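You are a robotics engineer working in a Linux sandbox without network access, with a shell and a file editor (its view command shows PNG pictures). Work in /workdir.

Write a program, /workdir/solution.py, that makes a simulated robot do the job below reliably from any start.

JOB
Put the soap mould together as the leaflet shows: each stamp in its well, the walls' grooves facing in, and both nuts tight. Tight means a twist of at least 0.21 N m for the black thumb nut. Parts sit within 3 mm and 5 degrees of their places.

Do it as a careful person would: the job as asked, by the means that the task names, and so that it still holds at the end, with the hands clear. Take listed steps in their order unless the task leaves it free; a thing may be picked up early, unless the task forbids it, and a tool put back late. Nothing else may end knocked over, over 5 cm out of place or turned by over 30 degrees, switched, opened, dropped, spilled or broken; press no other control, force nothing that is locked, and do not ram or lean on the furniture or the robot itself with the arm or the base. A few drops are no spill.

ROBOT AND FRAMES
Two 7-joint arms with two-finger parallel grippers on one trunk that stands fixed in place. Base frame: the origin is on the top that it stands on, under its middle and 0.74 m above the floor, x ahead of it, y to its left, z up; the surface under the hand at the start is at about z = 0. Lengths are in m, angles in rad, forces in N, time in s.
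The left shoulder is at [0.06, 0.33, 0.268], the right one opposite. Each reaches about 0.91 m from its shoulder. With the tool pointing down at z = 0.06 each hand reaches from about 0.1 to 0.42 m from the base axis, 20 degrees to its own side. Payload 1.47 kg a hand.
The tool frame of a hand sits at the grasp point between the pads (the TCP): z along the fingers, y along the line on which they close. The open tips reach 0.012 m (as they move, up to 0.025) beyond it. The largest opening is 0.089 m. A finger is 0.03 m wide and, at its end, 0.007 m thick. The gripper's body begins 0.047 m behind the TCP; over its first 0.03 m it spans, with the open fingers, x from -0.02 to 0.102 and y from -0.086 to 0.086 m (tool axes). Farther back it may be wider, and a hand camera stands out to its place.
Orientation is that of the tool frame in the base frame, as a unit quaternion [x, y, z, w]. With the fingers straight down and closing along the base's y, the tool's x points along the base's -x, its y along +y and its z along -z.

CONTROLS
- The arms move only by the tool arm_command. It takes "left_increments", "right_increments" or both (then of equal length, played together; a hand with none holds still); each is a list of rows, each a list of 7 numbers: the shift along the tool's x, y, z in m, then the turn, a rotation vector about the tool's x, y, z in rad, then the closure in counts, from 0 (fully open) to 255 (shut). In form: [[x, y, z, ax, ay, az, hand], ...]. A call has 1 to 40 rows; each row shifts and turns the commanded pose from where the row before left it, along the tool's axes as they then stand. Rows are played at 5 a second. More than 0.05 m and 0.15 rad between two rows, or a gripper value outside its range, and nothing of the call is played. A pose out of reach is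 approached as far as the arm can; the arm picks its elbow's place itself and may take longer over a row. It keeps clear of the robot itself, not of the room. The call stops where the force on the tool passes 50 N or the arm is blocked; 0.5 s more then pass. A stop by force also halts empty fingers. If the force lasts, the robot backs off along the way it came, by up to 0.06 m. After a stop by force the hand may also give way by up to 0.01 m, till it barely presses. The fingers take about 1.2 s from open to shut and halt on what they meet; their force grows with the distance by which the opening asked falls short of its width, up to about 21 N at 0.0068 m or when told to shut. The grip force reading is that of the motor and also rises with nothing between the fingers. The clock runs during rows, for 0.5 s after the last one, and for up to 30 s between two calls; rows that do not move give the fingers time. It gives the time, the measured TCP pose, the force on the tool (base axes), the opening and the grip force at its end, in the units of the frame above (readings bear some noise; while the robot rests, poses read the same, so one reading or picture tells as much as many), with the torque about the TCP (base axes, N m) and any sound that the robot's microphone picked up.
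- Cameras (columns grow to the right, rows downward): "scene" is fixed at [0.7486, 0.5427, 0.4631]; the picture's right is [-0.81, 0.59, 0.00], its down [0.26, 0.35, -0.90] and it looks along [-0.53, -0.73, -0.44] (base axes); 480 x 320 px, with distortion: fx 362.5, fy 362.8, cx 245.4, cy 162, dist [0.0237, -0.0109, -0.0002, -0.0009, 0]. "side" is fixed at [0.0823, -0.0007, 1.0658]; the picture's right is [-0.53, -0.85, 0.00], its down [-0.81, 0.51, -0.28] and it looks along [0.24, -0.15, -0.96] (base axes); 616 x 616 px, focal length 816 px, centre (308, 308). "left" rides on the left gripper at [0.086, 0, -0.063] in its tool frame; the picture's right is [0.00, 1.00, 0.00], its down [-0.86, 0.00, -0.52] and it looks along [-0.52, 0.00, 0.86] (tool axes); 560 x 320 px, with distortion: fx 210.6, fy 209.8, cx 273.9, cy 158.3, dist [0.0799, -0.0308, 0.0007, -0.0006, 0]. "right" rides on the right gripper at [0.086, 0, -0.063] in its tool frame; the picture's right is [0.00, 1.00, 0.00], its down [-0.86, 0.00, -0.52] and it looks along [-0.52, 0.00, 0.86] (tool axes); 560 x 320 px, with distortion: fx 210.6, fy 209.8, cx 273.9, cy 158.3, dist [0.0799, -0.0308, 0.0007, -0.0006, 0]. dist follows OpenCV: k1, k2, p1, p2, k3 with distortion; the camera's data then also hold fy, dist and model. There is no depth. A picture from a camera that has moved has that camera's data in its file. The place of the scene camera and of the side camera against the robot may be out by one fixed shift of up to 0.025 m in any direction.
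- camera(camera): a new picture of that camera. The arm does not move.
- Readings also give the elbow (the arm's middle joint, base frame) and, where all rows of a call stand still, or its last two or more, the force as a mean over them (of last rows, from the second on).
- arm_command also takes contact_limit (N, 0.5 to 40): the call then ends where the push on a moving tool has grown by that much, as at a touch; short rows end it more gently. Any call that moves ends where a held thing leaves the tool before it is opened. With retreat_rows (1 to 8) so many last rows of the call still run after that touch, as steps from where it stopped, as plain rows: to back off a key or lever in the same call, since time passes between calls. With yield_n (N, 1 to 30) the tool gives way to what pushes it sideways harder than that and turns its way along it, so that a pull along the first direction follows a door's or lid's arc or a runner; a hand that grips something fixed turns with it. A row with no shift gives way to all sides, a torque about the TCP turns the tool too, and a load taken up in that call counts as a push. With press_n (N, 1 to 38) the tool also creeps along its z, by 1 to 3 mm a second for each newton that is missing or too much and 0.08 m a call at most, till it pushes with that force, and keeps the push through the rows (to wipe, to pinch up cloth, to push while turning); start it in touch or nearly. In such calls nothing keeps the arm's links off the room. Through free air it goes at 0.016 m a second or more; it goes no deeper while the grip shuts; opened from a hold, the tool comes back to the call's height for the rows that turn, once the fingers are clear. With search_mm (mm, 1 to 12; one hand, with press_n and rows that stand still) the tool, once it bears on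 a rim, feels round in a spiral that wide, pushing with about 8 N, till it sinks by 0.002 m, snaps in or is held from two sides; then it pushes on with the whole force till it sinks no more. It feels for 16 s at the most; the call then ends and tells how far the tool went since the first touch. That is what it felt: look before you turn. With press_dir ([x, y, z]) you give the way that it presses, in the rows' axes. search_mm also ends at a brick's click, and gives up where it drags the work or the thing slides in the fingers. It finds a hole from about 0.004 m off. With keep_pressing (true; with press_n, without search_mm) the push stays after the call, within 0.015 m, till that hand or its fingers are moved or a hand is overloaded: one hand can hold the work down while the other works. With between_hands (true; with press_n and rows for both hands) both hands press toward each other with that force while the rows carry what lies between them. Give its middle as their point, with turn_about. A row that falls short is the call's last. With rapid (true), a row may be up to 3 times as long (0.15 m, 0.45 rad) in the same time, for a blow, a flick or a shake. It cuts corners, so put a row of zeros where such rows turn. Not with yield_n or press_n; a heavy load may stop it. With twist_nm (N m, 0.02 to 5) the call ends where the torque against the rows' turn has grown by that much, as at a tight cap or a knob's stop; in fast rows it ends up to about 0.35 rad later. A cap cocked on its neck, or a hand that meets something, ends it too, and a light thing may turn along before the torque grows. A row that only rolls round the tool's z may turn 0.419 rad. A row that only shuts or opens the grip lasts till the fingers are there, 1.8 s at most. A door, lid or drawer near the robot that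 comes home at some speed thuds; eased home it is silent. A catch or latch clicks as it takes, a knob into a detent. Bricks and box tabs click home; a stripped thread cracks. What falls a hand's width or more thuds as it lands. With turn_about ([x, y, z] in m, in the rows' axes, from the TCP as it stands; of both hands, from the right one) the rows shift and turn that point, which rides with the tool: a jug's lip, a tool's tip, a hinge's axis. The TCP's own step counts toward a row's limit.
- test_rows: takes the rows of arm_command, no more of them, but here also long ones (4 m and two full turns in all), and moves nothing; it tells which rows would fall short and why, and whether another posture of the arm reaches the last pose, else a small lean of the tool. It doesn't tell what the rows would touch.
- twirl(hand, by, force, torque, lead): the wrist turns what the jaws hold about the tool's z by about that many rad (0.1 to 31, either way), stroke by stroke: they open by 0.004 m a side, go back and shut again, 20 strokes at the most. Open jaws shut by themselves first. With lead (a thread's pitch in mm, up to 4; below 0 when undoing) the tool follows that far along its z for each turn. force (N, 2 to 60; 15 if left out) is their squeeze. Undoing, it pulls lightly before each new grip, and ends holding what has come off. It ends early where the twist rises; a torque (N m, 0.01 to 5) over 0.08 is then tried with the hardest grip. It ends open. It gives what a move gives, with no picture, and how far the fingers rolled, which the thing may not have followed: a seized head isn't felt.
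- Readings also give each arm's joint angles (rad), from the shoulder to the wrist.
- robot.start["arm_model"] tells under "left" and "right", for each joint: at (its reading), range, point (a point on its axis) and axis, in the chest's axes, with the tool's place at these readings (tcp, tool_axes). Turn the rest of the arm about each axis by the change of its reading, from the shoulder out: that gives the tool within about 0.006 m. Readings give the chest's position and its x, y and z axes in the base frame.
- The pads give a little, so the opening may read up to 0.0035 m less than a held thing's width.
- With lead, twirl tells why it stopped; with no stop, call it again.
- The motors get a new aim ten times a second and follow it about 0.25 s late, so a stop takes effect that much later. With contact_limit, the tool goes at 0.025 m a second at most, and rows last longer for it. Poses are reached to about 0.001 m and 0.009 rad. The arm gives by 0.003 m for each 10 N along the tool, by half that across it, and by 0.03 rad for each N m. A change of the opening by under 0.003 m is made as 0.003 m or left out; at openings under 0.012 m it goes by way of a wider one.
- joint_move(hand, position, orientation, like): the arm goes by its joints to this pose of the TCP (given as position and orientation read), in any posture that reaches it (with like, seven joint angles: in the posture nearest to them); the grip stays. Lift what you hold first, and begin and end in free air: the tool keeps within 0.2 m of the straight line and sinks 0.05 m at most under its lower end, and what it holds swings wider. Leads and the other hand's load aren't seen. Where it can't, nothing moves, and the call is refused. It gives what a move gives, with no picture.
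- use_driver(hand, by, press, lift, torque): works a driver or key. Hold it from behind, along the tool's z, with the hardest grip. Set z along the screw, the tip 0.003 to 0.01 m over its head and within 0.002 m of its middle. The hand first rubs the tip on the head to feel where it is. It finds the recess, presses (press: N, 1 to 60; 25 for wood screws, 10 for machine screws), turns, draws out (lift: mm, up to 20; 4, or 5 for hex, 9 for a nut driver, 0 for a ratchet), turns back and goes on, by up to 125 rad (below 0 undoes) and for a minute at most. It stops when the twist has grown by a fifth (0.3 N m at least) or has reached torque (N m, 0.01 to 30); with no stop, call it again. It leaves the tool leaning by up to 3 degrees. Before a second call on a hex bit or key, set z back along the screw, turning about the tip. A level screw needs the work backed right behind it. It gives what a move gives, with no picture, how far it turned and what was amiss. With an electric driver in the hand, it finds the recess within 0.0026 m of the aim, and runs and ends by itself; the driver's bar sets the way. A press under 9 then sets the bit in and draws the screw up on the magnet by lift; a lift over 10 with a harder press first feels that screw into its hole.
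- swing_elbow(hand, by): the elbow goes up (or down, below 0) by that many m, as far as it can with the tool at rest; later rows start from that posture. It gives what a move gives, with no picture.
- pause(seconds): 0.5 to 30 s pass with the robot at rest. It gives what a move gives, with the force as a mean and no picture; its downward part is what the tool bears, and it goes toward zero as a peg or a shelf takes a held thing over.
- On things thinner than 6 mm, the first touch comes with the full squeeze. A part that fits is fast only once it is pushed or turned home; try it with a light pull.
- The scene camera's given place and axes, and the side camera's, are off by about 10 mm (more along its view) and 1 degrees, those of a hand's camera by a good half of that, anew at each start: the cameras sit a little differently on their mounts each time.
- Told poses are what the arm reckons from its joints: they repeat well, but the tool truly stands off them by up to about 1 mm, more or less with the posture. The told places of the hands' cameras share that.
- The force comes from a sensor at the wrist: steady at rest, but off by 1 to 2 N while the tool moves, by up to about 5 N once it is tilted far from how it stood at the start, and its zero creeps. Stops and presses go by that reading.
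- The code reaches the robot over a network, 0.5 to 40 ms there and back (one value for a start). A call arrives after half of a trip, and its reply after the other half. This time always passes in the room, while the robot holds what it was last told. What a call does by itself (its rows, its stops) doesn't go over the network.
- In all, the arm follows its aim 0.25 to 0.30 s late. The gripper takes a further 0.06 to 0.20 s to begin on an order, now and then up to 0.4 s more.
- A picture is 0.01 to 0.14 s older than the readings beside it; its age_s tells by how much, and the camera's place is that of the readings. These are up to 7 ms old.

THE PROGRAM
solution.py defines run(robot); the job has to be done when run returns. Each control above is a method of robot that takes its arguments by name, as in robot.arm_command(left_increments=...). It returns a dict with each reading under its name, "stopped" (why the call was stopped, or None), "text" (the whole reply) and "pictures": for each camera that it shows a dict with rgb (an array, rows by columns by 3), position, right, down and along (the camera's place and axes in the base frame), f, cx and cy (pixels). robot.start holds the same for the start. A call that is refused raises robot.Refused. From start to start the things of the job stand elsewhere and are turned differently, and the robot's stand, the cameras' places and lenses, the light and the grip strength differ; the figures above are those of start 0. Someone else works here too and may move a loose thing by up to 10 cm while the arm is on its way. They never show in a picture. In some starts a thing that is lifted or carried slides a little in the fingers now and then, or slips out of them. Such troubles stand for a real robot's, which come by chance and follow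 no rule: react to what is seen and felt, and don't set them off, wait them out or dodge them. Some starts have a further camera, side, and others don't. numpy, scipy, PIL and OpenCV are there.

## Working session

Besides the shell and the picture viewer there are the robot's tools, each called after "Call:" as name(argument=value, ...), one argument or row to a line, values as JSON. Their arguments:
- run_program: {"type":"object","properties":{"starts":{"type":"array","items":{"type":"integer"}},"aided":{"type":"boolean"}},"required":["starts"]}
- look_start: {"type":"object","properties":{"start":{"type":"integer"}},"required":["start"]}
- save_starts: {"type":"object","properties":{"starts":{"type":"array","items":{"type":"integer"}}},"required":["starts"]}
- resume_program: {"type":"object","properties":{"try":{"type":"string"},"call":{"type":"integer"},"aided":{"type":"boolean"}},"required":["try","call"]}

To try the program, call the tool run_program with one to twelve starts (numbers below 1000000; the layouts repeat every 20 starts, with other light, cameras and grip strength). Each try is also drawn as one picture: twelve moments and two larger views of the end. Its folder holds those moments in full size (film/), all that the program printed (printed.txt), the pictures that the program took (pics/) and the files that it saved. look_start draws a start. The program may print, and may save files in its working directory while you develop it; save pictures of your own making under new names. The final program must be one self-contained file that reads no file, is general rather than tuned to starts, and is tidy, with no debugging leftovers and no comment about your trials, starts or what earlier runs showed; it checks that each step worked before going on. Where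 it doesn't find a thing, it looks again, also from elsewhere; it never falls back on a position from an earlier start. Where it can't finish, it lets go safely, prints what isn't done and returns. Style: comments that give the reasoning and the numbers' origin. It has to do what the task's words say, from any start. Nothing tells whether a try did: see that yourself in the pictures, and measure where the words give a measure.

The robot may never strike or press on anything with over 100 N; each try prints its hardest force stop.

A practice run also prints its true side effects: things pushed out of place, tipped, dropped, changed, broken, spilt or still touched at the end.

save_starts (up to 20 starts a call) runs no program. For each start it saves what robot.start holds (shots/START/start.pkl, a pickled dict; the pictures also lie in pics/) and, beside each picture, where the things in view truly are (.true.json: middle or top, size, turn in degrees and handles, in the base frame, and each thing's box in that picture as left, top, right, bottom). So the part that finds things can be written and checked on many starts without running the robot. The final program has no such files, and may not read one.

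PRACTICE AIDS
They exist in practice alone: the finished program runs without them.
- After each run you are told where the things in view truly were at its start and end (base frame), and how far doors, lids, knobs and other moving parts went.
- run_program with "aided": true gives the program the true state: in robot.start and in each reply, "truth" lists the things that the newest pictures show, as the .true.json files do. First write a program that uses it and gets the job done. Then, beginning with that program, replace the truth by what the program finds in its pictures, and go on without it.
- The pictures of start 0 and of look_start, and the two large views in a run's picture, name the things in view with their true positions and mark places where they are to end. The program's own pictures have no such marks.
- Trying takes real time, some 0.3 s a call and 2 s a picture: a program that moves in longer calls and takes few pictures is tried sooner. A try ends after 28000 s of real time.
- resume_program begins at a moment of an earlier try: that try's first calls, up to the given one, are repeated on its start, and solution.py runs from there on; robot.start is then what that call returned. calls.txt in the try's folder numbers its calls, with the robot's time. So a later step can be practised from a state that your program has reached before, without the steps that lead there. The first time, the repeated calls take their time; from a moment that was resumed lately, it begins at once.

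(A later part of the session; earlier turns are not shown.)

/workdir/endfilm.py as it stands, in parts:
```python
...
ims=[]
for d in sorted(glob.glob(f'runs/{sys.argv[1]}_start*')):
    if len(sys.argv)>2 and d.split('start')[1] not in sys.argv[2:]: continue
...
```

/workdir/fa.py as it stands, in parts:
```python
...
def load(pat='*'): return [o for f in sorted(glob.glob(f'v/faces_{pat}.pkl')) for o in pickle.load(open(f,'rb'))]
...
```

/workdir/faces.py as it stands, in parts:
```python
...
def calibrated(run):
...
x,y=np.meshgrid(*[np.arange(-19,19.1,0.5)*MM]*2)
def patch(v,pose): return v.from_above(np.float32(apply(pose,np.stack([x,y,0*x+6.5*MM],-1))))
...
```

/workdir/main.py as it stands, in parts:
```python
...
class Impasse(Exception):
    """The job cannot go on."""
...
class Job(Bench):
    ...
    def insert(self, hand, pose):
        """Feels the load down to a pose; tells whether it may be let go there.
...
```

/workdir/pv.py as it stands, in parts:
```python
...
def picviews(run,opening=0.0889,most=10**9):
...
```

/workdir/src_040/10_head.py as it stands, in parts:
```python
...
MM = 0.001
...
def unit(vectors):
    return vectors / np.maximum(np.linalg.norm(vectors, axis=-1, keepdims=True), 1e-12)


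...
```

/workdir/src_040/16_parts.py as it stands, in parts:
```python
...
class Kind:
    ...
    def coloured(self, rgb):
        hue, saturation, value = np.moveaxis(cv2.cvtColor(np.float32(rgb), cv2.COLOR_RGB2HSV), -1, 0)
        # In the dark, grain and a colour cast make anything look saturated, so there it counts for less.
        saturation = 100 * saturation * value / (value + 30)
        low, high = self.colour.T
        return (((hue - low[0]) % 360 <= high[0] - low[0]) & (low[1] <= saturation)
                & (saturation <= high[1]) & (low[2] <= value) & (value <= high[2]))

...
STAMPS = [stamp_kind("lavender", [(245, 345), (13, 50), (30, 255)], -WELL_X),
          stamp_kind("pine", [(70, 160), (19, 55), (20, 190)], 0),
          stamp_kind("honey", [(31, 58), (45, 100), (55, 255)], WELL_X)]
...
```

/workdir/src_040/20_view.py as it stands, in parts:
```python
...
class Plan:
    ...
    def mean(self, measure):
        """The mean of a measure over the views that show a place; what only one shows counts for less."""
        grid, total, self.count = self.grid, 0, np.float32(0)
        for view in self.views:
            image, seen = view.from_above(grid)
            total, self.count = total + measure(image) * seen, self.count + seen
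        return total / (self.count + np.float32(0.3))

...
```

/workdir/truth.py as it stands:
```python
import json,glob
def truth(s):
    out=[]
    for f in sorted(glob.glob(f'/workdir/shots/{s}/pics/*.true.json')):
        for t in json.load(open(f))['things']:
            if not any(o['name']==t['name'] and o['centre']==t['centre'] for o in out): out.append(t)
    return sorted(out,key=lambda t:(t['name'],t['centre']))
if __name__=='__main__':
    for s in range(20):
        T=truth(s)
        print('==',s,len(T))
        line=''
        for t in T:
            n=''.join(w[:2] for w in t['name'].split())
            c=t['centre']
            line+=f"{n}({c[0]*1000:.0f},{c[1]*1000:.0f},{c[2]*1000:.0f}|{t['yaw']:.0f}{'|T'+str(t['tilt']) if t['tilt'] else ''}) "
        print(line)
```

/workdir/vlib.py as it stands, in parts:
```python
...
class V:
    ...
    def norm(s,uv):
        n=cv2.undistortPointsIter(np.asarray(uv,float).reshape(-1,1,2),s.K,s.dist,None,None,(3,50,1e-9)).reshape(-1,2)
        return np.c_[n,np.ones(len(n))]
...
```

View /workdir/v/a.png

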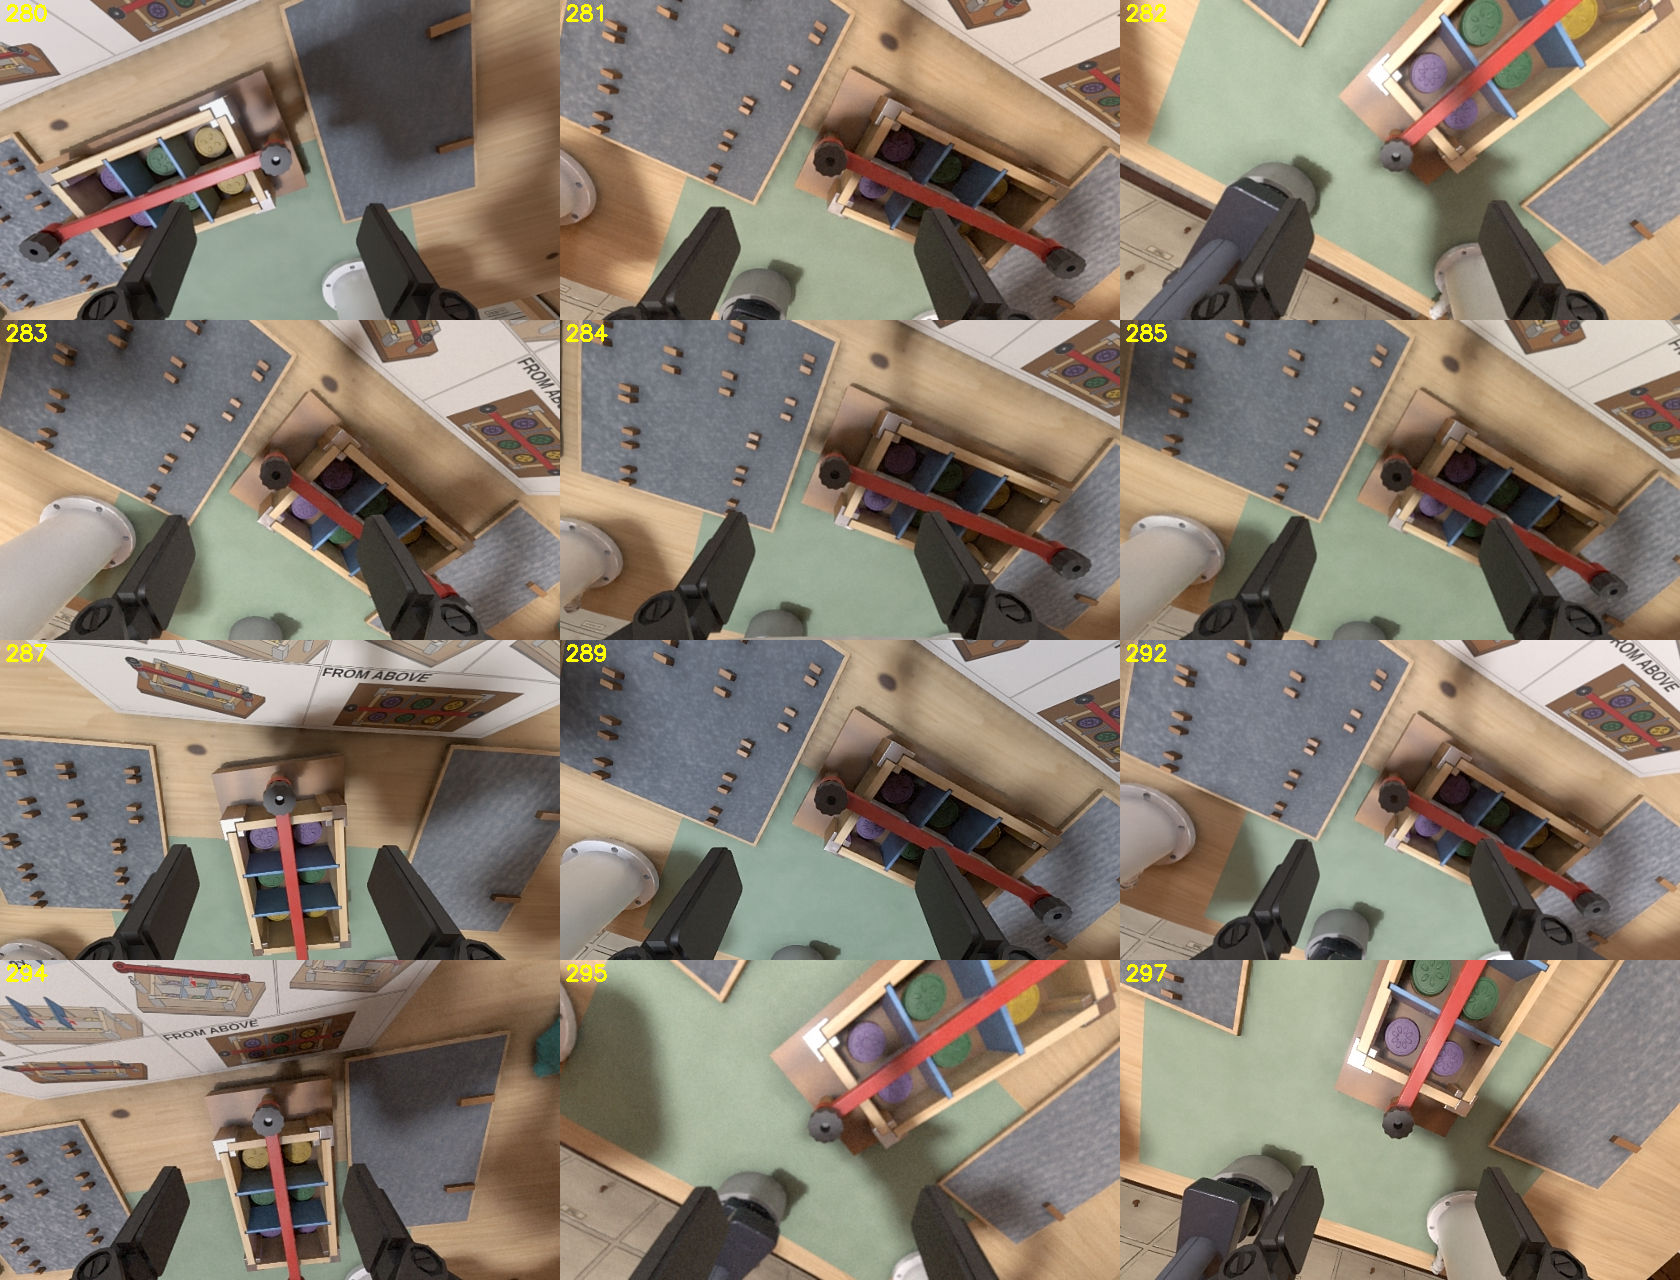

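```bash
cd /workdir && export OMP_NUM_THREADS=1 OPENBLAS_NUM_THREADS=1; cat pv.py; cat > stampfaces.py <<'E'
# the six seated stamps of each try, from the latest picture that shows each clearly -> v/a.png
from faces import *
import glob
rows=[]
for d in sorted(glob.glob(f'runs/{sys.argv[1]}_start*')):
    run=d[5:]; H,V,B,T=calibrated(run); ims=[]; m=np.hypot(x,y)<14*MM
    for s in [s for k in STAMPS for s in k.seats]:
        good=[]
        for v in V:
            pose=B[v.hand.name]@s; dd=v.pose[:3,3]-pose[:3,3]
            if np.linalg.norm(dd)>0.25 or unit(dd)[2]<0.7: continue
            im,seen=patch(v,pose)
            if seen[m].all() and max(k.coloured(im)[m].mean() for k in STAMPS)>0.97:
                g=im.mean(-1); good.append((np.percentile(g[m],5)/np.percentile(g[m],95),g.mean(),im))
        good=good[-max(3,len(good)//2):]
        im=max(good,key=lambda a:min(a[0],0.8)*a[1]**0.3)[2] if good else np.ones(x.shape+(3,))
        med=np.median(im[m],0); ims.append(cv2.resize(np.uint8((med/med.max()*170+(im.mean(-1,keepdims=True)/med.mean()-1)*400).clip(0,255))[...,::-1],None,fx=1.3,fy=1.3))
    r=np.hstack(ims+[0*ims[0][:,:12]]); cv2.putText(r,run[-3:],(2,14),0,0.5,(0,255,255),2); rows.append(r)
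if len(rows)%2: rows.append(0*rows[0])
cv2.imwrite('v/a.png',np.vstack([np.hstack(rows[i:i+2]) for i in range(0,len(rows),2)]))
E
time python stampfaces.py 040
```

```text
# views from the pics folder of an unaided run
from sv import *
import json,main
dev.quiet=True
def picviews(run,opening=0.0889,most=10**9):
    d=glob.glob(f'/workdir/runs/{run}*')[0]; H={n:FH(n) for n in ('left','right')}; V=[]
    for f in sorted(glob.glob(d+'/pics/*.png')):
        n,cam=os.path.basename(f)[:-4].split('_')
        if int(n)==0 or int(n)>most or cam not in H: continue
        p=json.load(open(f[:-3]+'json')); p['rgb']=cv2.imread(f)[...,::-1]
        c=shift(*p['position']); c[:3,:3]=Rotation.from_matrix(np.array([p['right'],p['down'],p['along']]).T).as_matrix()
        h=H[cam]; h.pose=c@inv(CAMERA_IN_TOOL); h.opening=opening
        v=View(p,h); v.raw=p['rgb']; v.call=int(n); V.append(v)
    return H,V
real	1m55.928s
user	1m51.339s
sys	0m2.224s
```

View /workdir/v/a.png

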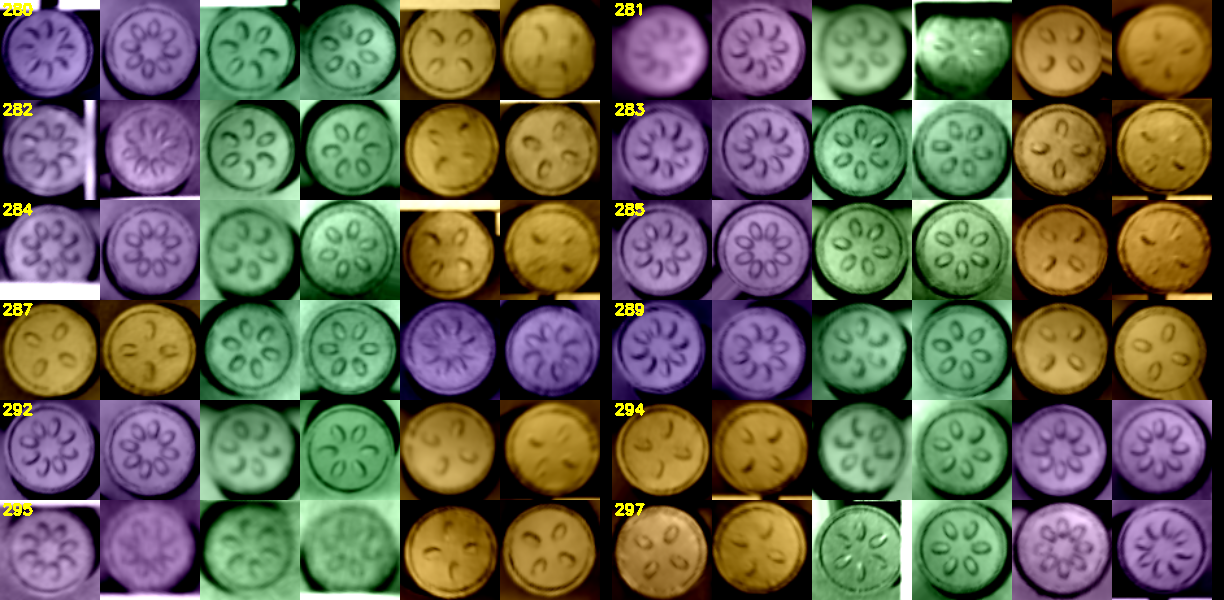

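View /workdir/runs/040_start294/film.png

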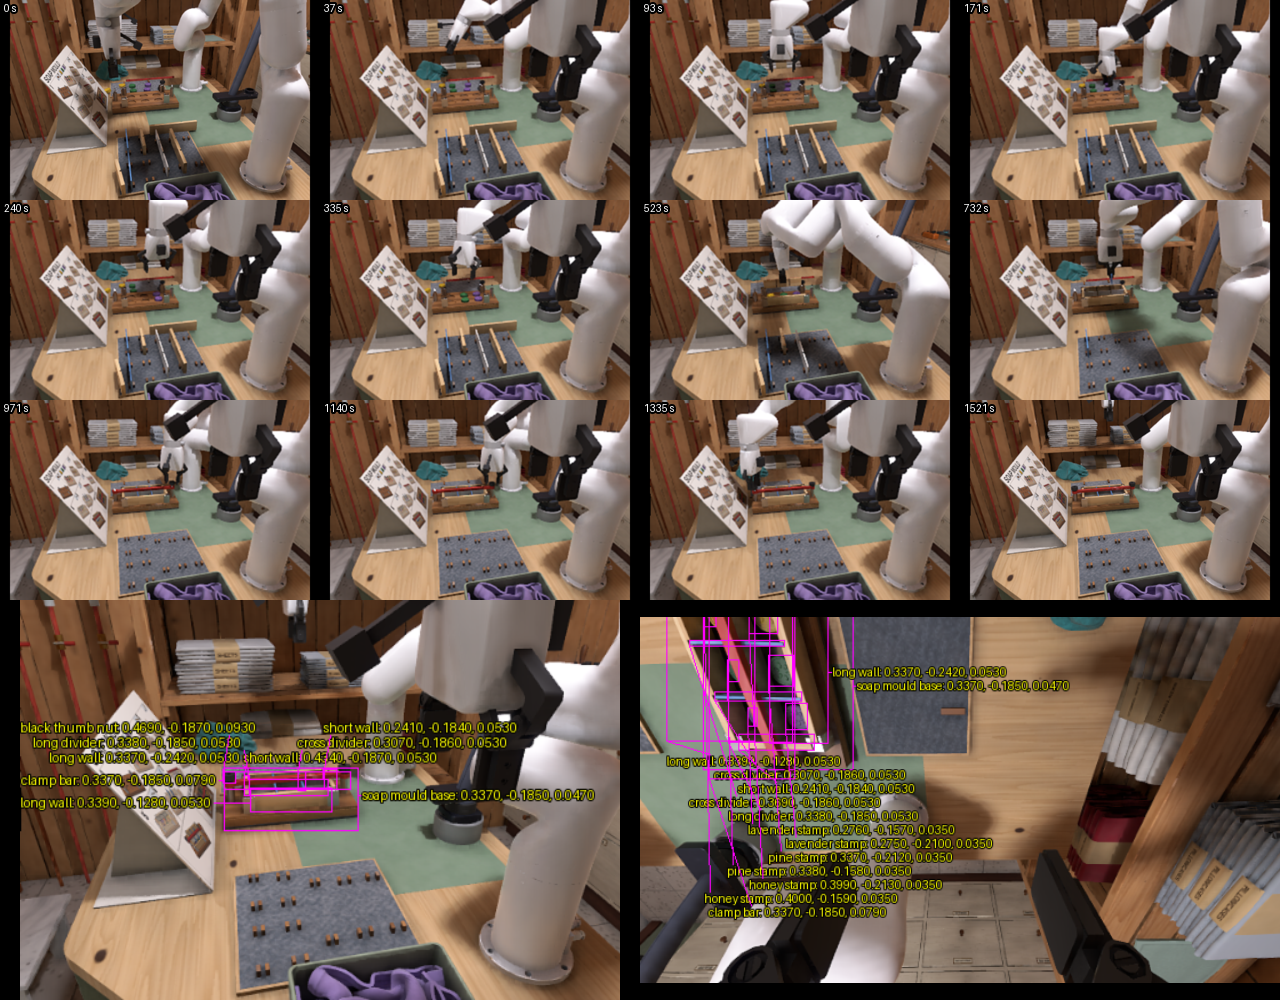

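```bash
cd /workdir && ls runs/040_start294/film shots | head -50; python - <<'E'
import json,glob
f=sorted(glob.glob('shots/14/pics/*.true.json'))
print(f)
T=json.load(open(f[-1])); T=T if isinstance(T,list) else T
print(json.dumps(T)[:1500])
E
```

```text
runs/040_start294/film:
00_0s.png
01_37s.png
02_93s.png
03_171s.png
04_240s.png
05_335s.png
06_523s.png
07_732s.png
08_971s.png
09_1140s.png
10_1335s.png
11_1521s.png

shots:
0
1
10
11
12
13
14
15
16
17
18
19
2
3
4
5
6
7
8
9
['shots/14/pics/000_left.true.json', 'shots/14/pics/000_right.true.json', 'shots/14/pics/000_scene.true.json', 'shots/14/pics/000_side.true.json']
{"time_s": 0.0, "things": [{"name": "soap mould base", "centre": [0.337, -0.185, 0.047], "size": [0.296, 0.152, 0.093], "yaw": 179.0, "tilt": 0, "foot_top_z": [0.0, 0.093], "box": [334, 254, 482, 452]}, {"name": "long wall", "centre": [0.263, 0.074, 0.028], "size": [0.18, 0.01, 0.04], "yaw": 179.0, "tilt": 0, "foot_top_z": [0.008, 0.048], "box": [240, 373, 272, 496]}, {"name": "short wall", "centre": [0.467, 0.276, 0.028], "size": [0.102, 0.01, 0.04], "yaw": 99.0, "tilt": 0, "foot_top_z": [0.008, 0.048], "box": [67, 324, 137, 361]}, {"name": "cross divider", "centre": [0.438, 0.262, 0.028], "size": [0.111, 0.004, 0.04], "yaw": -90.0, "tilt": 0, "foot_top_z": [0.008, 0.048], "box": [76, 344, 152, 371]}, {"name": "long wall", "centre": [0.282, 0.195, 0.028], "size": [0.18, 0.01, 0.04], "yaw": 90.0, "tilt": 0, "foot_top_z": [0.008, 0.048], "box": [110, 421, 235, 463]}, {"name": "short wall", "centre": [0.386, 0.131, 0.028], "size": [0.102, 0.01, 0.04], "yaw": 90.0, "tilt": 0, "foot_top_z": [0.008, 0.048], "box": [168, 353, 236, 382]}, {"name": "cross divider", "centre": [0.438, 0.128, 0.028], "size": [0.111, 0.004, 0.04], "yaw": -90.0, "tilt": 0, "foot_top_z":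 [0.008, 0.048], "box": [161, 323, 233, 351]}, {"name": "long divider", "centre": [0.334, 0.195, 0.028], "size": [0.189, 0.004, 0.04], "yaw": -90.0, "tilt": 0, "foot_top_z": [0.008, 0.048], "box": [103, 389, 230, 429]}, {"name": "lavender stamp", "centre": [0.307, -0.316, 0.015], "size": [0.036, 0.036, 0.014], "yaw": -90.0,
```

```bash
cd /workdir && export OMP_NUM_THREADS=1 OPENBLAS_NUM_THREADS=1; cat src/55_grips.py; cat > stamptest.py <<'E'
import sys
sys.path.insert(0, '/workdir')
import main
from main import *

class Stamps(main.Job):
    def fit_part(self, kind):
        if kind not in STAMPS:
            raise Impasse("test over")
        super().fit_part(kind)

main.Job = Stamps
run = main.run
E
python -c "import stamptest" && cp stamptest.py solution.py
```

```text
# --------------------------------------------------------------------------------------
# Choosing grips
# --------------------------------------------------------------------------------------

class Grip:
    """A way to hold a part: the tool's pose in the part's frame and the width between the pads."""

    def __init__(self, tips, width, cost, straight):
        self.tool, self.width, self.cost, self.straight = tips @ shift(z=-tip_reach(width)), width, cost, straight


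DOWN = turn(EX, np.pi)


def disc_grips(kind):
    """Grips across a disc from either face, the deepest first, and grips by its faces."""
    # A stamp stands 9.5 mm out of its well, and the tips have to stay above the base.
    upper, lower = ((13, 9, 6), (14, 11)) if kind is NUT else ((8, 6, 4.5), (8, 6, 4.5))
    for face, depths in ((DOWN, upper), (np.eye(4), lower)):
        for lean in np.array([0, 12, -12, 24, -24, 36, -36, 50, -50, 70, -70, 90]) * DEG:
            on_edge = abs(lean) > 60 * DEG
            for rank, depth in enumerate(depths):
                past = (depth * MM - kind.height / 2) * np.cos(lean) + on_edge * (6 - 1.5 * rank) * MM
                # Sideways, the low corner of a leaning finger comes nearer to the middle. A disc on its
                # edge may stand against something, which the fingers have to stay in front of.
                for aside in {0, 8 * np.sign(lean), 12 * on_edge, -12 * on_edge}:
                    yield Grip(face @ turn(EY, lean) @ shift(aside * MM, 0, past), kind.width,
                               rank ** 2 + abs(lean) + abs(aside) / 25, lean == 0)
    if kind is NUT:     # held by its hub, it leaves the wheel free for the other hand
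        yield Grip(shift(z=(HUB_HEIGHT - 0.8) * MM - kind.height / 2), 2 * HUB_RADIUS * MM, 1, True)
    for (rank, depth), aside in itertools.product(enumerate((20, 12, 6)), (0, 10, -10, 17, -17)):
        yield Grip(turn(EX, np.pi / 2) @ shift(aside * MM, 0, kind.width / 2 - depth * MM) @ DOWN, kind.height,
                   1 + rank ** 2 + (aside / 8) ** 2, False)


def long_grips(kind):
    """Grips on each side of a wall, divider or bar. Grips off the middle dodge neighbours."""
    end = kind.length / 2 - 10 * MM
    offsets = [x for x in np.array([0, 14, 27, 40, 55]) * MM if x < end - 5 * MM]
    if kind is not BAR:     # its eyes are wider than the rest
        offsets += [end, end + 12 * MM]
    offsets = {side * x for x in offsets for side in (-1, 1)}
    leans = np.array([0, 10, -10, 20, -20, 30, -30]) * DEG
    for quarter in range(4):
        width, height = (kind.height, kind.width) if quarter % 2 else (kind.width, kind.height)
        # The shallowest grip keeps the fingers' ribs out of a narrow gap.
        depths = sorted({min(depth * MM, height - 1.2 * MM) for depth in (18, 13, 7)}, reverse=True)
        for (rank, depth), offset, lean, yaw in itertools.product(enumerate(depths), offsets, leans, (0, np.pi)):
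            tips = turn(EX, quarter * np.pi / 2) @ shift(offset, 0, height / 2 - depth) @ turn(EZ, yaw)
            cost = 1.5 * rank ** 2 + (offset / 0.03) ** 2 + abs(lean) + 15 * (abs(offset) > end)
            yield Grip(tips @ DOWN @ turn(EY, lean), width, cost, lean == 0)


@cache
def grips_of(kind):
    """Every grip that is worth a try. Leaning about the closing line takes the wrist away from the
    shoulder for parts close to it."""
    return list(disc_grips(kind) if kind.round else long_grips(kind))


class Hold:
    """A hand at a part: the tool's pose, the arm's posture, how wide the fingers open there, and a cost."""

    def __init__(self, hand, grip, tool, opening, cost, joints=None):
        self.hand, self.grip, self.tool, self.opening, self.cost, self.joints = hand, grip, tool, opening, cost, joints


def is_barred(barred, hand, tool):
    return any(other is hand and distance(bad, tool) < 8 * MM for other, bad in barred)


class Site:
    """Where a part is to be taken or left: the poses it may have there and what stands around.

    'gaps' are the gaps between pad and part to try for the open fingers, the widest first. If the
    pose only stands in for the part's true one, its true boxes are given as 'askew'.
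    """

    def __init__(self, kind, poses, obstacles, floor, gaps, barred=(), costs=None, steepest=42 * DEG, askew=()):
        self.kind, self.floor, self.gaps, self.barred, self.steepest = kind, floor, gaps, barred, steepest
        self.askew = list(askew)
        self.poses = np.array([pose @ alike for pose in poses for alike in kind.alike])
        self.costs = np.repeat(costs or [0] * len(poses), len(kind.alike))
        place = poses[0][:3, 3]
        self.obstacles = [box for box in obstacles
                          if np.linalg.norm((box.pose[:3, 3] - place)[:2]) < np.linalg.norm(box.half) + 0.3]

    def tools(self, grip):
        """The tool's poses for a grip that come from above, with the cost of their slant."""
        tools = self.poses @ grip.tool
        tilts, slopes = np.arccos(np.clip(-tools[:, 2, 2], -1, 1)), np.arcsin(abs(tools[:, 2, 1]).clip(0, 1))
        # Across a disc, there is always a level line to close along.
        across = self.kind.round and grip.width > self.kind.height
        good = (tilts < self.steepest) & (slopes < (9 * DEG if across else self.steepest))
        costs = self.costs + (tilts / (20 * DEG)) ** 2 + (slopes / (6 * DEG)) ** 2 * self.kind.round
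        return list(zip(tools[good], costs[good]))

    def least(self, grip):
        return min((cost for _, cost in self.tools(grip)), default=np.inf)

    def hold(self, hand, grip, limit=np.inf):
        """The cheapest hold with a grip that is free and in reach, or None."""
        holds = []
        for tool, cost in self.tools(grip):
            if (cost > limit or lowest(moved(finger_boxes(grip.width), tool)) < self.floor
                    or is_barred(self.barred, hand, tool)):
                continue
            cost += (hand.wrist_turn(tool) / 2.4) ** 4
            # Things that are not looked for, as the bin, are up to 0.07 high.
            cost += (max(0, 0.075 - lowest([CAMERA_BOX.moved(tool)])) / 0.02) ** 2
            for gap in self.gaps:
                opening = max(grip.width + 2 * gap, 0.0135)   # narrower openings are reached by way of a wider one
                room = clearance(moved(gripper_boxes(opening), tool), self.obstacles + self.askew)
                # Nothing else may be caught between the fingers as they shut.
                widths = np.arange(grip.width, opening - 6 * MM, 0.012)
                shutting = (moved(finger_boxes(width), tool) for width in widths)
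                if room > min(1.2 * MM, gap / 2) and all(clearance(boxes, self.obstacles) > -MM for boxes in shutting):
                    holds.append(Hold(hand, grip, tool, opening, cost + (5 * MM / min(room, gap + MM, 0.012)) ** 2))
                    if room > gap:
                        break
        for hold in sorted((hold for hold in holds if hold.cost < limit), key=lambda hold: hold.cost):
            hold.joints = hand.posture(hold.tool)
            # The arm also has to get above it, with the part hanging out of its 18 mm deep grip.
            tips = lowest(moved(finger_boxes(grip.width), hold.tool))
            above = raised(hold.tool, SAFE + self.kind.height - tips - 0.018)
            if hold.joints is not None and hand.posture(above, hold.joints) is not None:
                hold.cost += 6 * abs(hold.joints[2]) + (max(0, hold.joints[3] - 2.95) / 0.12) ** 2
                return hold
        return None


def direct_way(hands, grips, source, target):
    """The cheapest pair of holds that takes a part from one site to another in one grip, or None."""
    best, limit = None, np.inf
    for least, grip in sorted(((grip.cost + source.least(grip) + target.least(grip), grip) for grip in grips),
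                              key=lambda pair: pair[0]):
        for hand in hands:
            if least + 1 >= limit:
                return best
            take = source.hold(hand, grip, limit - grip.cost)
            leave = take and target.hold(hand, grip, limit - grip.cost - take.cost)
            if leave and grip.cost + take.cost + leave.cost < limit:
                best, limit = (take, leave), grip.cost + take.cost + leave.cost
    return best


def best_holds(hand, grips, site, most):
    holds = []
    for grip in sorted(grips, key=lambda grip: grip.cost + site.least(grip)):
        if len(holds) < most and np.isfinite(site.least(grip)):
            holds += filter(None, [site.hold(hand, grip)])
    return holds


def meeting(first, second):
    """A pose for a part, midway between the arms, at which each hand can have its tool pose on it."""
    (_, left), (_, right) = sorted((first, second), key=lambda pair: -pair[0].side)
    across = unit(right[:3, 2] - left[:3, 2])
    upright = np.eye(4)
    upright[:3, :3] = Rotation.align_vectors([EY], [across])[0].as_matrix()
    poses = [shift(0.36, 0, 0.23) @ turn(EY, angle * DEG) @ upright for angle in range(0, 360, 15)]
    # The hands should come from above and have their cameras turned away from the arms.
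    for pose in sorted(poses, key=lambda pose: (pose @ (left + right))[2, 2] - 0.2 * (pose @ (left + right))[0, 0])[:8]:
        if all(hand.posture(pose @ tool @ shift(z=back)) is not None
               for hand, tool in (first, second) for back in (0, -0.07)):
            return pose
    return None


def handover_way(hands, grips, source, target):
    """For a part that lies on its side or upside down: a hold to take it, a grip for the other hand
    from the side that is to be up, and the part's pose as it changes hands. None if there is none."""
    kind, options = source.kind, []
    straight = [grip for grip in grips if grip.straight]
    for giver, taker in (hands, hands[::-1]):
        leaves = best_holds(taker, straight, target, 10)
        for take in best_holds(giver, grips if kind.round else straight, source, 60) if leaves else ():
            giving = moved(gripper_boxes(take.opening) + finger_boxes(take.grip.width), take.grip.tool)
            for leave, alike in itertools.product(leaves, kind.alike):
                tool, width = alike @ leave.grip.tool, leave.grip.width
                room = clearance(giving, moved(gripper_boxes(width + 0.02) + finger_boxes(width), tool))
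                if room > 2 * MM:
                    cost = take.cost + 0.1 * take.grip.cost + leave.cost + leave.grip.cost + (0.02 / room) ** 2
                    options.append((cost, take, leave, tool))
    for _, take, leave, tool in sorted(options, key=lambda option: option[0])[:40]:
        pose = meeting((take.hand, take.grip.tool), (leave.hand, tool))
        if pose is not None:
            return take, leave, tool, pose
    return None
```

Call:
run_program(
  starts=[295],
  aided=true,
)

```text
start 295: the program ran to its end; ended at 421 s after 315 calls; force stops 0; side effects: none; picture: runs/041_start295/film.png
truly, at the start (base frame, m): soap mould base middle [0.328, -0.01, 0.047], turned -13.0 degrees; long wall middle [0.23, 0.295, 0.028], turned 90.0 degrees; short wall middle [0.386, 0.359, 0.028], turned 90.0 degrees; cross divider middle [0.438, 0.362, 0.028], turned -90.0 degrees; long wall middle [0.282, 0.295, 0.028], turned 90.0 degrees; short wall middle [0.468, 0.343, 0.028], turned 98.0 degrees; cross divider middle [0.438, 0.228, 0.028], turned -90.0 degrees; long divider middle [0.334, 0.295, 0.028], turned -90.0 degrees; lavender stamp middle [0.334, -0.438, 0.007], turned 137.0 degrees; lavender stamp middle [0.309, -0.221, 0.015], turned 60.0 degrees; pine stamp middle [0.379, -0.193, 0.015], turned 107.0 degrees; pine stamp middle [0.379, -0.286, 0.015], turned -90.0 degrees; honey stamp middle [0.514, -0.29, 0.012], turned -178.0 degrees; honey stamp middle [0.451, -0.286, 0.015], turned -90.0 degrees; clamp bar middle [0.35, -0.349, 0.022], turned 0.0 degrees; black thumb nut middle [0.253, -0.437, 0.009], turned -44.0 degrees
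truly, at the end (base frame, m): soap mould base middle [0.328, -0.01, 0.047], turned -13.0 degrees; long wall middle [0.23, 0.295, 0.028], turned 90.0 degrees; short wall middle [0.386, 0.359, 0.028], turned 90.0 degrees; cross divider middle [0.438, 0.362, 0.028], turned -90.0 degrees; long wall middle [0.282, 0.295, 0.028], turned 90.0 degrees; short wall middle [0.468, 0.343, 0.028], turned 98.0 degrees; cross divider middle [0.438, 0.228, 0.028], turned -90.0 degrees; long divider middle [0.334, 0.295, 0.028], turned -90.0 degrees; lavender stamp middle [0.274, 0.03, 0.035], turned -86.0 degrees; lavender stamp middle [0.262, -0.023, 0.035], turned 62.0 degrees; pine stamp middle [0.334, 0.016, 0.035], turned 124.0 degrees; pine stamp middle [0.322, -0.037, 0.035], turned -58.0 degrees; honey stamp middle [0.382, -0.05, 0.035], turned 128.0 degrees; honey stamp middle [0.394, 0.002, 0.035], turned -73.0 degrees; clamp bar middle [0.35, -0.349, 0.022], turned 0.0 degrees; black thumb nut middle [0.253, -0.437, 0.009], turned -44.0 degrees
Giving up: test over. Not fitted: 2 x long wall, 2 x short wall, 1 x long divider, 2 x cross divider, 1 x clamp bar, 2 x thumb nut.
```

```bash
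cd /workdir && cp final_040.py solution.py; export OMP_NUM_THREADS=1 OPENBLAS_NUM_THREADS=1; awk '$1>=265' runs/041_start295/dev.txt | cut -c1-200; grep -E "leaflet" runs/041_start295/dev.txt; python - <<'E'
import itertools
L=[l.split() for l in open('runs/040_start295/calls.txt')]
s={'joint_move':'J','arm_command':'a','camera':'C','test_rows':'t','twirl':'w'}
for i in range(240,600,60): print(i+1,''.join(s.get(l[3],'?') if len(l)==4 else '['+' '.join(l[3:])+']' for l in L[i:i+60]))
E
cat > t64.py <<'E'
from pv import *
H,V=picviews('040_start295')
vs=[v for v in V if 270<v.call<560]
print([(v.call,v.hand.name[0],*(int(x) for x in ps(v.tool)[:3])) for v in vs])
E
python t64.py; cat sheet.py
```

```text
273   check honey stamp <-0.2 -0.6 -0.3|r-2.4 p1.7 y-0.0> 0.75 174.70
273   motif 3 0.56
279   measure honey stamp <512.9 -289.8 12.4|r22.0 p-0.0 y83.5> 0.79 -> <513.3 -290.0 13.4|r22.2 p0.7 y84.2> 0.75
279   motif 2 0.46
279 direct honey stamp right <2.9 0.0 24.6|r180.0 p-12.0 y0.0> 0.0540 1.79 [0.06 0.41 0.00 2.08 0.10 0.83 -0.20] 1.50
285   last look [-0.1 -0.1 -1.4]m 0.85 90.13
285   measure honey stamp <513.2 -290.0 11.8|r18.9 p-0.0 y85.3> 0.81 -> <513.6 -290.0 12.6|r18.6 p-0.4 y85.1> 0.79
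287   last look [-0.5 -0.2 -1.3]m 0.73 102.91
287   measure honey stamp <513.0 -290.1 11.4|r18.5 p-0.0 y89.0> 0.78 -> <513.6 -290.0 12.4|r18.6 p-0.8 y88.4> 0.72
290   shut 0.0352 [0.15 -0.21 0.67] [0.07 0.00 -0.03]
298   in hand [0.48 0.01 0.01] [0.45 1.98 0.00] [0.48 0.01 0.01]
298   base <0.0 0.1 -0.0|r0.0 p0.0 y0.0> 0.77 348.90 0.77
300   in hand [0.40 -0.08 0.00] [0.53 3.53 -0.00] [0.40 -0.08 0.00]
302   feed [-0.3 0.4 -0.9]m [-0.27 0.09 0.95] [0.07 0.05 0.00] True
314   check honey stamp <-0.1 0.1 -0.1|r-2.0 p1.5 y-0.0> 0.81 187.33
314   motif 3 0.53
76 leaflet <585.1 -12.1 131.8|r-0.3 p-58.9 y0.0>
241 aaJaCJaCJaCJaCaJtaCaCaaaaaJaCaCaaaaCaaJaCJaCJJaCJaCaCJaCJaCJ
301 JaCJaCaaJtaCaCaaJaCJaCJaCJJaCaaJJJJJtaCaCaaaaaJJJJaaaaaaJaCJ
361 aCaaJtaCaCaaaaaJaCaCaaaaCaaJaCJaCJJaCJaCaJtaCaCaaaaaJaCaCaaa
421 aCaaCaaaaaaCaaJaCJaCJaCJaCaJtaCaCaaaaaJJJaaaaaaJaCJaCaJtaCaC
481 aaaaaJaCaCaaaaaaCaJaCJaCJaCJaCJaCJaCaJtaCaCaaaaaJaCaCaaaaaaC
541 aJaCJaCJaCJaCJaCJaCJJaCJaCJaCJaCJJaCJaCJaCJaCJaCJaCJaCJJaCJa
[(276, 'r', 329, 13, 139), (279, 'r', 334, 10, 139), (282, 'r', 457, -288, 144), (285, 'r', 456, -282, 144), (291, 'r', 453, -286, 104), (293, 'r', 453, -285, 61), (301, 'r', 395, 2, 155), (303, 'r', 394, 1, 73), (309, 'r', 395, 1, 129), (314, 'r', 390, 0, 138), (317, 'r', 393, -3, 139), (321, 'l', 399, 0, 162), (325, 'l', 396, -4, 162), (327, 'l', 396, -4, 203), (330, 'l', 388, 3, 139), (333, 'l', 392, 7, 139), (337, 'r', 519, -292, 139), (340, 'r', 519, -287, 139), (347, 'r', 525, -296, 107), (349, 'r', 525, -293, 64), (354, 'r', 520, -292, 140), (357, 'r', 519, -287, 140), (360, 'r', 541, -229, 170), (364, 'r', 572, -274, 142), (375, 'r', 604, -258, 95), (377, 'r', 604, -257, 53), (396, 'r', 387, -265, 142), (399, 'r', 387, -259, 142), (406, 'r', 383, -262, 104), (408, 'r', 383, -262, 61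), (416, 'r', 383, -50, 156), (418, 'r', 382, -50, 74), (423, 'r', 382, -50, 130), (429, 'r', 378, -52, 138), (432, 'r', 381, -55, 139), (436, 'l', 256, 302, 153), (439, 'l', 250, 276, 153), (444, 'l', 230, 272, 131), (447, 'l', 229, 272, 88), (455, 'l', 292, -60, 170), (457, 'l', 292, -60, 126), (462, 'l', 293, -60, 90), (466, 'l', 293, -61, 81), (473, 'l', 292, -60, 148), (478, 'l', 309, -63, 153), (481, 'l', 314, -60, 153), (484, 'l', 286, 296, 155), (487, 'l', 285, 291, 154), (493, 'l', 282, 194, 131), (495, 'l', 281, 194, 88), (513, 'l', 510, 337, 147), (516, 'l', 509, 332, 147), (521, 'l', 506, 348, 119), (523, 'l', 506, 347, 76), (531, 'l', 354, 42, 171), (533, 'l', 354, 42, 127), (541, 'l', 354, 42, 149), (545, 'l', 334, 46, 153), (548, 'l', 338, 50, 153), (551, 'l', 422, 475, 149), (554, 'l', 424, 470, 148), (557, 'l', 471, 345, 156)]
import glob,sys,cv2,numpy as np,os
d=glob.glob(f'runs/{sys.argv[1]}*')[0]; a,b=int(sys.argv[2]),int(sys.argv[3]); cols=int(sys.argv[4]); sc=float(sys.argv[5]); ims=[]
for f in sorted(glob.glob(d+'/pics/*.png'),key=lambda f:int(os.path.basename(f).split('_')[0])):
    n=int(os.path.basename(f).split('_')[0])
    if a<=n<=b:
        im=cv2.imread(f); im=cv2.resize((255*(im/255.)**0.7).astype(np.uint8),None,fx=sc,fy=sc,interpolation=cv2.INTER_AREA); cv2.putText(im,str(n),(5,16),0,0.55,(0,255,255),2); ims.append(im)
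while len(ims)%cols: ims.append(np.zeros_like(ims[0]))
cv2.imwrite('v/a.png',np.vstack([np.hstack(ims[i:i+cols]) for i in range(0,len(ims),cols)])); print(len(ims))
```

```bash
cd /workdir; sed -n 1,108p mock.py | cut -c1-220
```

```text
# Kinematic mock of the robot with perfect vision: exercises the planner and the job's logic.
import main, pickle, sys, time
from main import *
from truth import truth
import dev
np.set_printoptions(suppress=True,precision=2,linewidth=170)
class Body:
    def __init__(s,kind,pose): s.kind,s.pose,s.held,s.seat=kind,pose,{},None
def layout(n):
    T=truth(n); b=[t for t in T if 'base' in t['name']][0]
    B=shift(*b['centre'][:2],BASE_TOP)@turn(EZ,b['yaw']*DEG); B=B@turn(EZ,np.pi*(B[1,0]>0))
    ld=[t for t in T if 'long div' in t['name']][0]['centre']
    L=shift((0.51 if ld[0]>0.31 else 0.46)+0.074,round((ld[1]-0.3)/0.05)*0.05-0.005,0.134)@LEAFLET_SLOPE
    out=[]
    for t in T:
        k=NUT if 'nut' in t['name'] else next((k for k in KINDS if k.name==t['name']),None)
        if k:
            p=shift(*t['centre'])@turn(EZ,t['yaw']*DEG)
            if t['tilt']:
                if k.round: p=shift(*t['centre'])@turn(EZ,np.pi/2*(t['centre'][0]>0.49))@turn(EX,t['tilt']*DEG*(-1 if k is NUT else 1))
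                else: p=p@turn(EX if t['tilt']>10 else EY,t['tilt']*DEG)
            elif k.round: p=shift(*t['centre'])
            out.append(Body(k,p))
    if sum(b.kind is NUT for b in out)<2:
        nut=[b for b in out if b.kind is NUT][0]; boxes=[x for b in out for x in moved(b.kind.shape.boxes,b.pose)]+moved(BASE.boxes,B)
        for a in range(0,360,30):
            p=shift(*nut.pose[:2,3]+0.06*np.array([np.cos(a*DEG),np.sin(a*DEG)]),0.0085)
            if clearance(moved(NUT.shape.boxes,p),boxes)>0.015: break
        out.append(Body(NUT,p))
    return B,L,out
class Mock:
    class Refused(Exception): pass
    def __init__(s,n):
        s.start=pickle.load(open(f'/workdir/shots/{n}/start.pkl','rb')); s.B,s.L,s.bodies=layout(n); s.H={}
        x,y=s.L[0,3]-0.584,s.L[1,3]+0.105; s.fix={RACK:shift(0.34+x,0.195+y,FELT),TRAY:shift(0.35+x,-0.382+y,FELT),BIN:shift(0.31+x,0.42+y,BIN_TOP)}
        for name in ('left','right'):
            a=Arm(s.start,name); a.pose=shift(*s.start[name+'_position']); a.pose[:3,:3]=Rotation.from_quat(s.start[name+'_orientation']).as_matrix()
            a.q=np.array(s.start[name+'_joint angles']); a.open=0.0889; s.H[name]=a; a.name=name
        s.hook=None; s.notes=[]
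    def reply(s,stopped=None,**kw):
        r=dict(stopped=stopped,text=str(stopped),t=0,pictures={},**kw)
        for n,a in s.H.items():
            r.update({n+'_position':a.pose[:3,3].tolist(),n+'_orientation':Rotation.from_matrix(a.pose[:3,:3]).as_quat().tolist(),n+'_joint angles':a.q.tolist(),n+'_opening':a.open,n+'_ft_force':[0,0,0],n+'_wrist_torque'
        return r
    def put(s,a,pose):
        a.pose=pose
        for b in s.bodies:
            if a.name in b.held: b.pose=pose@b.held[a.name]
    def floor(s,b):
        loc=inv(s.B)@b.pose
        for seat in b.kind.seats:
            if np.linalg.norm((loc-seat)[:2,3])<0.003 and abs(loc[2,2])>0.99: return BASE_TOP+seat[2,3]+NUT.entry*(b.kind is NUT and not b.seat)
        felt=any((abs((inv(s.fix[f])@b.pose)[:2,3])<f.boxes[0].half[:2]).all() for f in (RACK,TRAY))
        return b.kind.below_middle(b.pose)+(BASE_TOP if (abs(loc[:2,3])<[.148,.076]).all() else FELT*felt)
    def grip(s,a,c):
        w=np.interp(-c,-np.array(COUNTS),OPENINGS) if False else np.interp(c,COUNTS[::-1],OPENINGS[::-1])
        for b in s.bodies:
            if a.name in b.held:
                if w>a.open+1e-3:
                    del b.held[a.name]
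                    if not b.held: s.settle(b)
                else: return
        if c==255 and a.open>0:
            for b in s.bodies:
                tip=apply(a.pose,[0,0,0.018]); 
                if clearance([Box(shift(*tip),[0.005]*3)],moved(b.kind.shape.boxes,b.pose))<0:
                    y=abs((inv(b.pose)@a.pose)[:3,1]); a.open=b.kind.width if b.kind.round and y[2]<0.7 else b.kind.size[y.argmax()]
                    if b.kind is NUT and y[2]<0.7 and apply(inv(b.pose)@a.pose,[0,0,0.0247])[2]<-0.0035 and (inv(b.pose)@a.pose)[2,2]>0.9: a.open=0.018
                    b.held[a.name]=inv(a.pose)@b.pose; return
        a.open=w
    def settle(s,b):
        if b.kind.round and abs(b.pose[2,2])>0.55: b.pose=shift(*b.pose[:3,3])@turn(EX,np.pi*(b.pose[2,2]<0))
        b.pose=shift(z=s.floor(b)-b.pose[2,3])@b.pose
    def arm_command(s,contact_limit=None,**kw):
        (key,rows),=kw.items(); a=s.H[key.split('_')[0]]
        assert 1<=len(rows)<=40
        for r in rows:
            if np.linalg.norm(r[:3])>0.05 or np.linalg.norm(r[3:6])>0.15: raise AssertionError('row too long')
            new=a.pose@step(r[:6])
            for b in s.bodies:
                if a.name in b.held and contact_limit and new[2,3]<a.pose[2,3]-1e-5 and (new@b.held[a.name])[2,3]<s.floor(b)-1e-4:
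                    return s.reply("touch; row's line")
            s.put(a,new); s.grip(a,r[6])
            q=a.solve(a.pose,a.q)
            if q is not None: a.q=q
            s.collide(a)
            if s.hook and s.hook(s,a): return s.reply('the held thing left the tool')
        return s.reply()
    def collide(s,a):
        mine=moved(gripper_boxes(a.open),a.pose)
        for b in s.bodies:
            if not b.held and np.linalg.norm((b.pose-a.pose)[:3,3])<0.3 and clearance(mine,moved(b.kind.shape.boxes,b.pose))<-0.002: s.note(f'{a.name} hits {b.kind.name}')
        for o in s.H.values():
            if o is not a and clearance(mine,moved(gripper_boxes(o.open),o.pose))<0: s.note('hands collide')
    def note(s,t):
        if t not in s.notes: s.notes.append(t); dev.dev('NOTE',t)
    def test_rows(s,**kw): return {'text':'every row is in reach'}
    def joint_move(s,hand,position,orientation,like):
        a=s.H[hand]; p=shift(*position); p[:3,:3]=Rotation.from_quat(orientation).as_matrix(); s.put(a,p); a.q=np.array(like); s.collide(a); return s.reply()
    def twirl(s,hand,by,**kw):
        a=s.H[hand]; st=None
        for b in s.bodies:
            if b.kind is NUT and np.linalg.norm((b.pose-a.pose)[:3,3])<0.03:
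                low=BASE_TOP+NUT.seats[0][2,3]; b.seat=True; b.pose=shift(z=-by*1.25e-3/2/np.pi)@b.pose
                if b.pose[2,3]<low: st='the twist at the wrist rose to the torque asked for'
        return s.reply(st,**{'fingers rolled':by})
    def camera(s,camera):
        c=s.H[camera].pose@CAMERA_IN_TOOL
```

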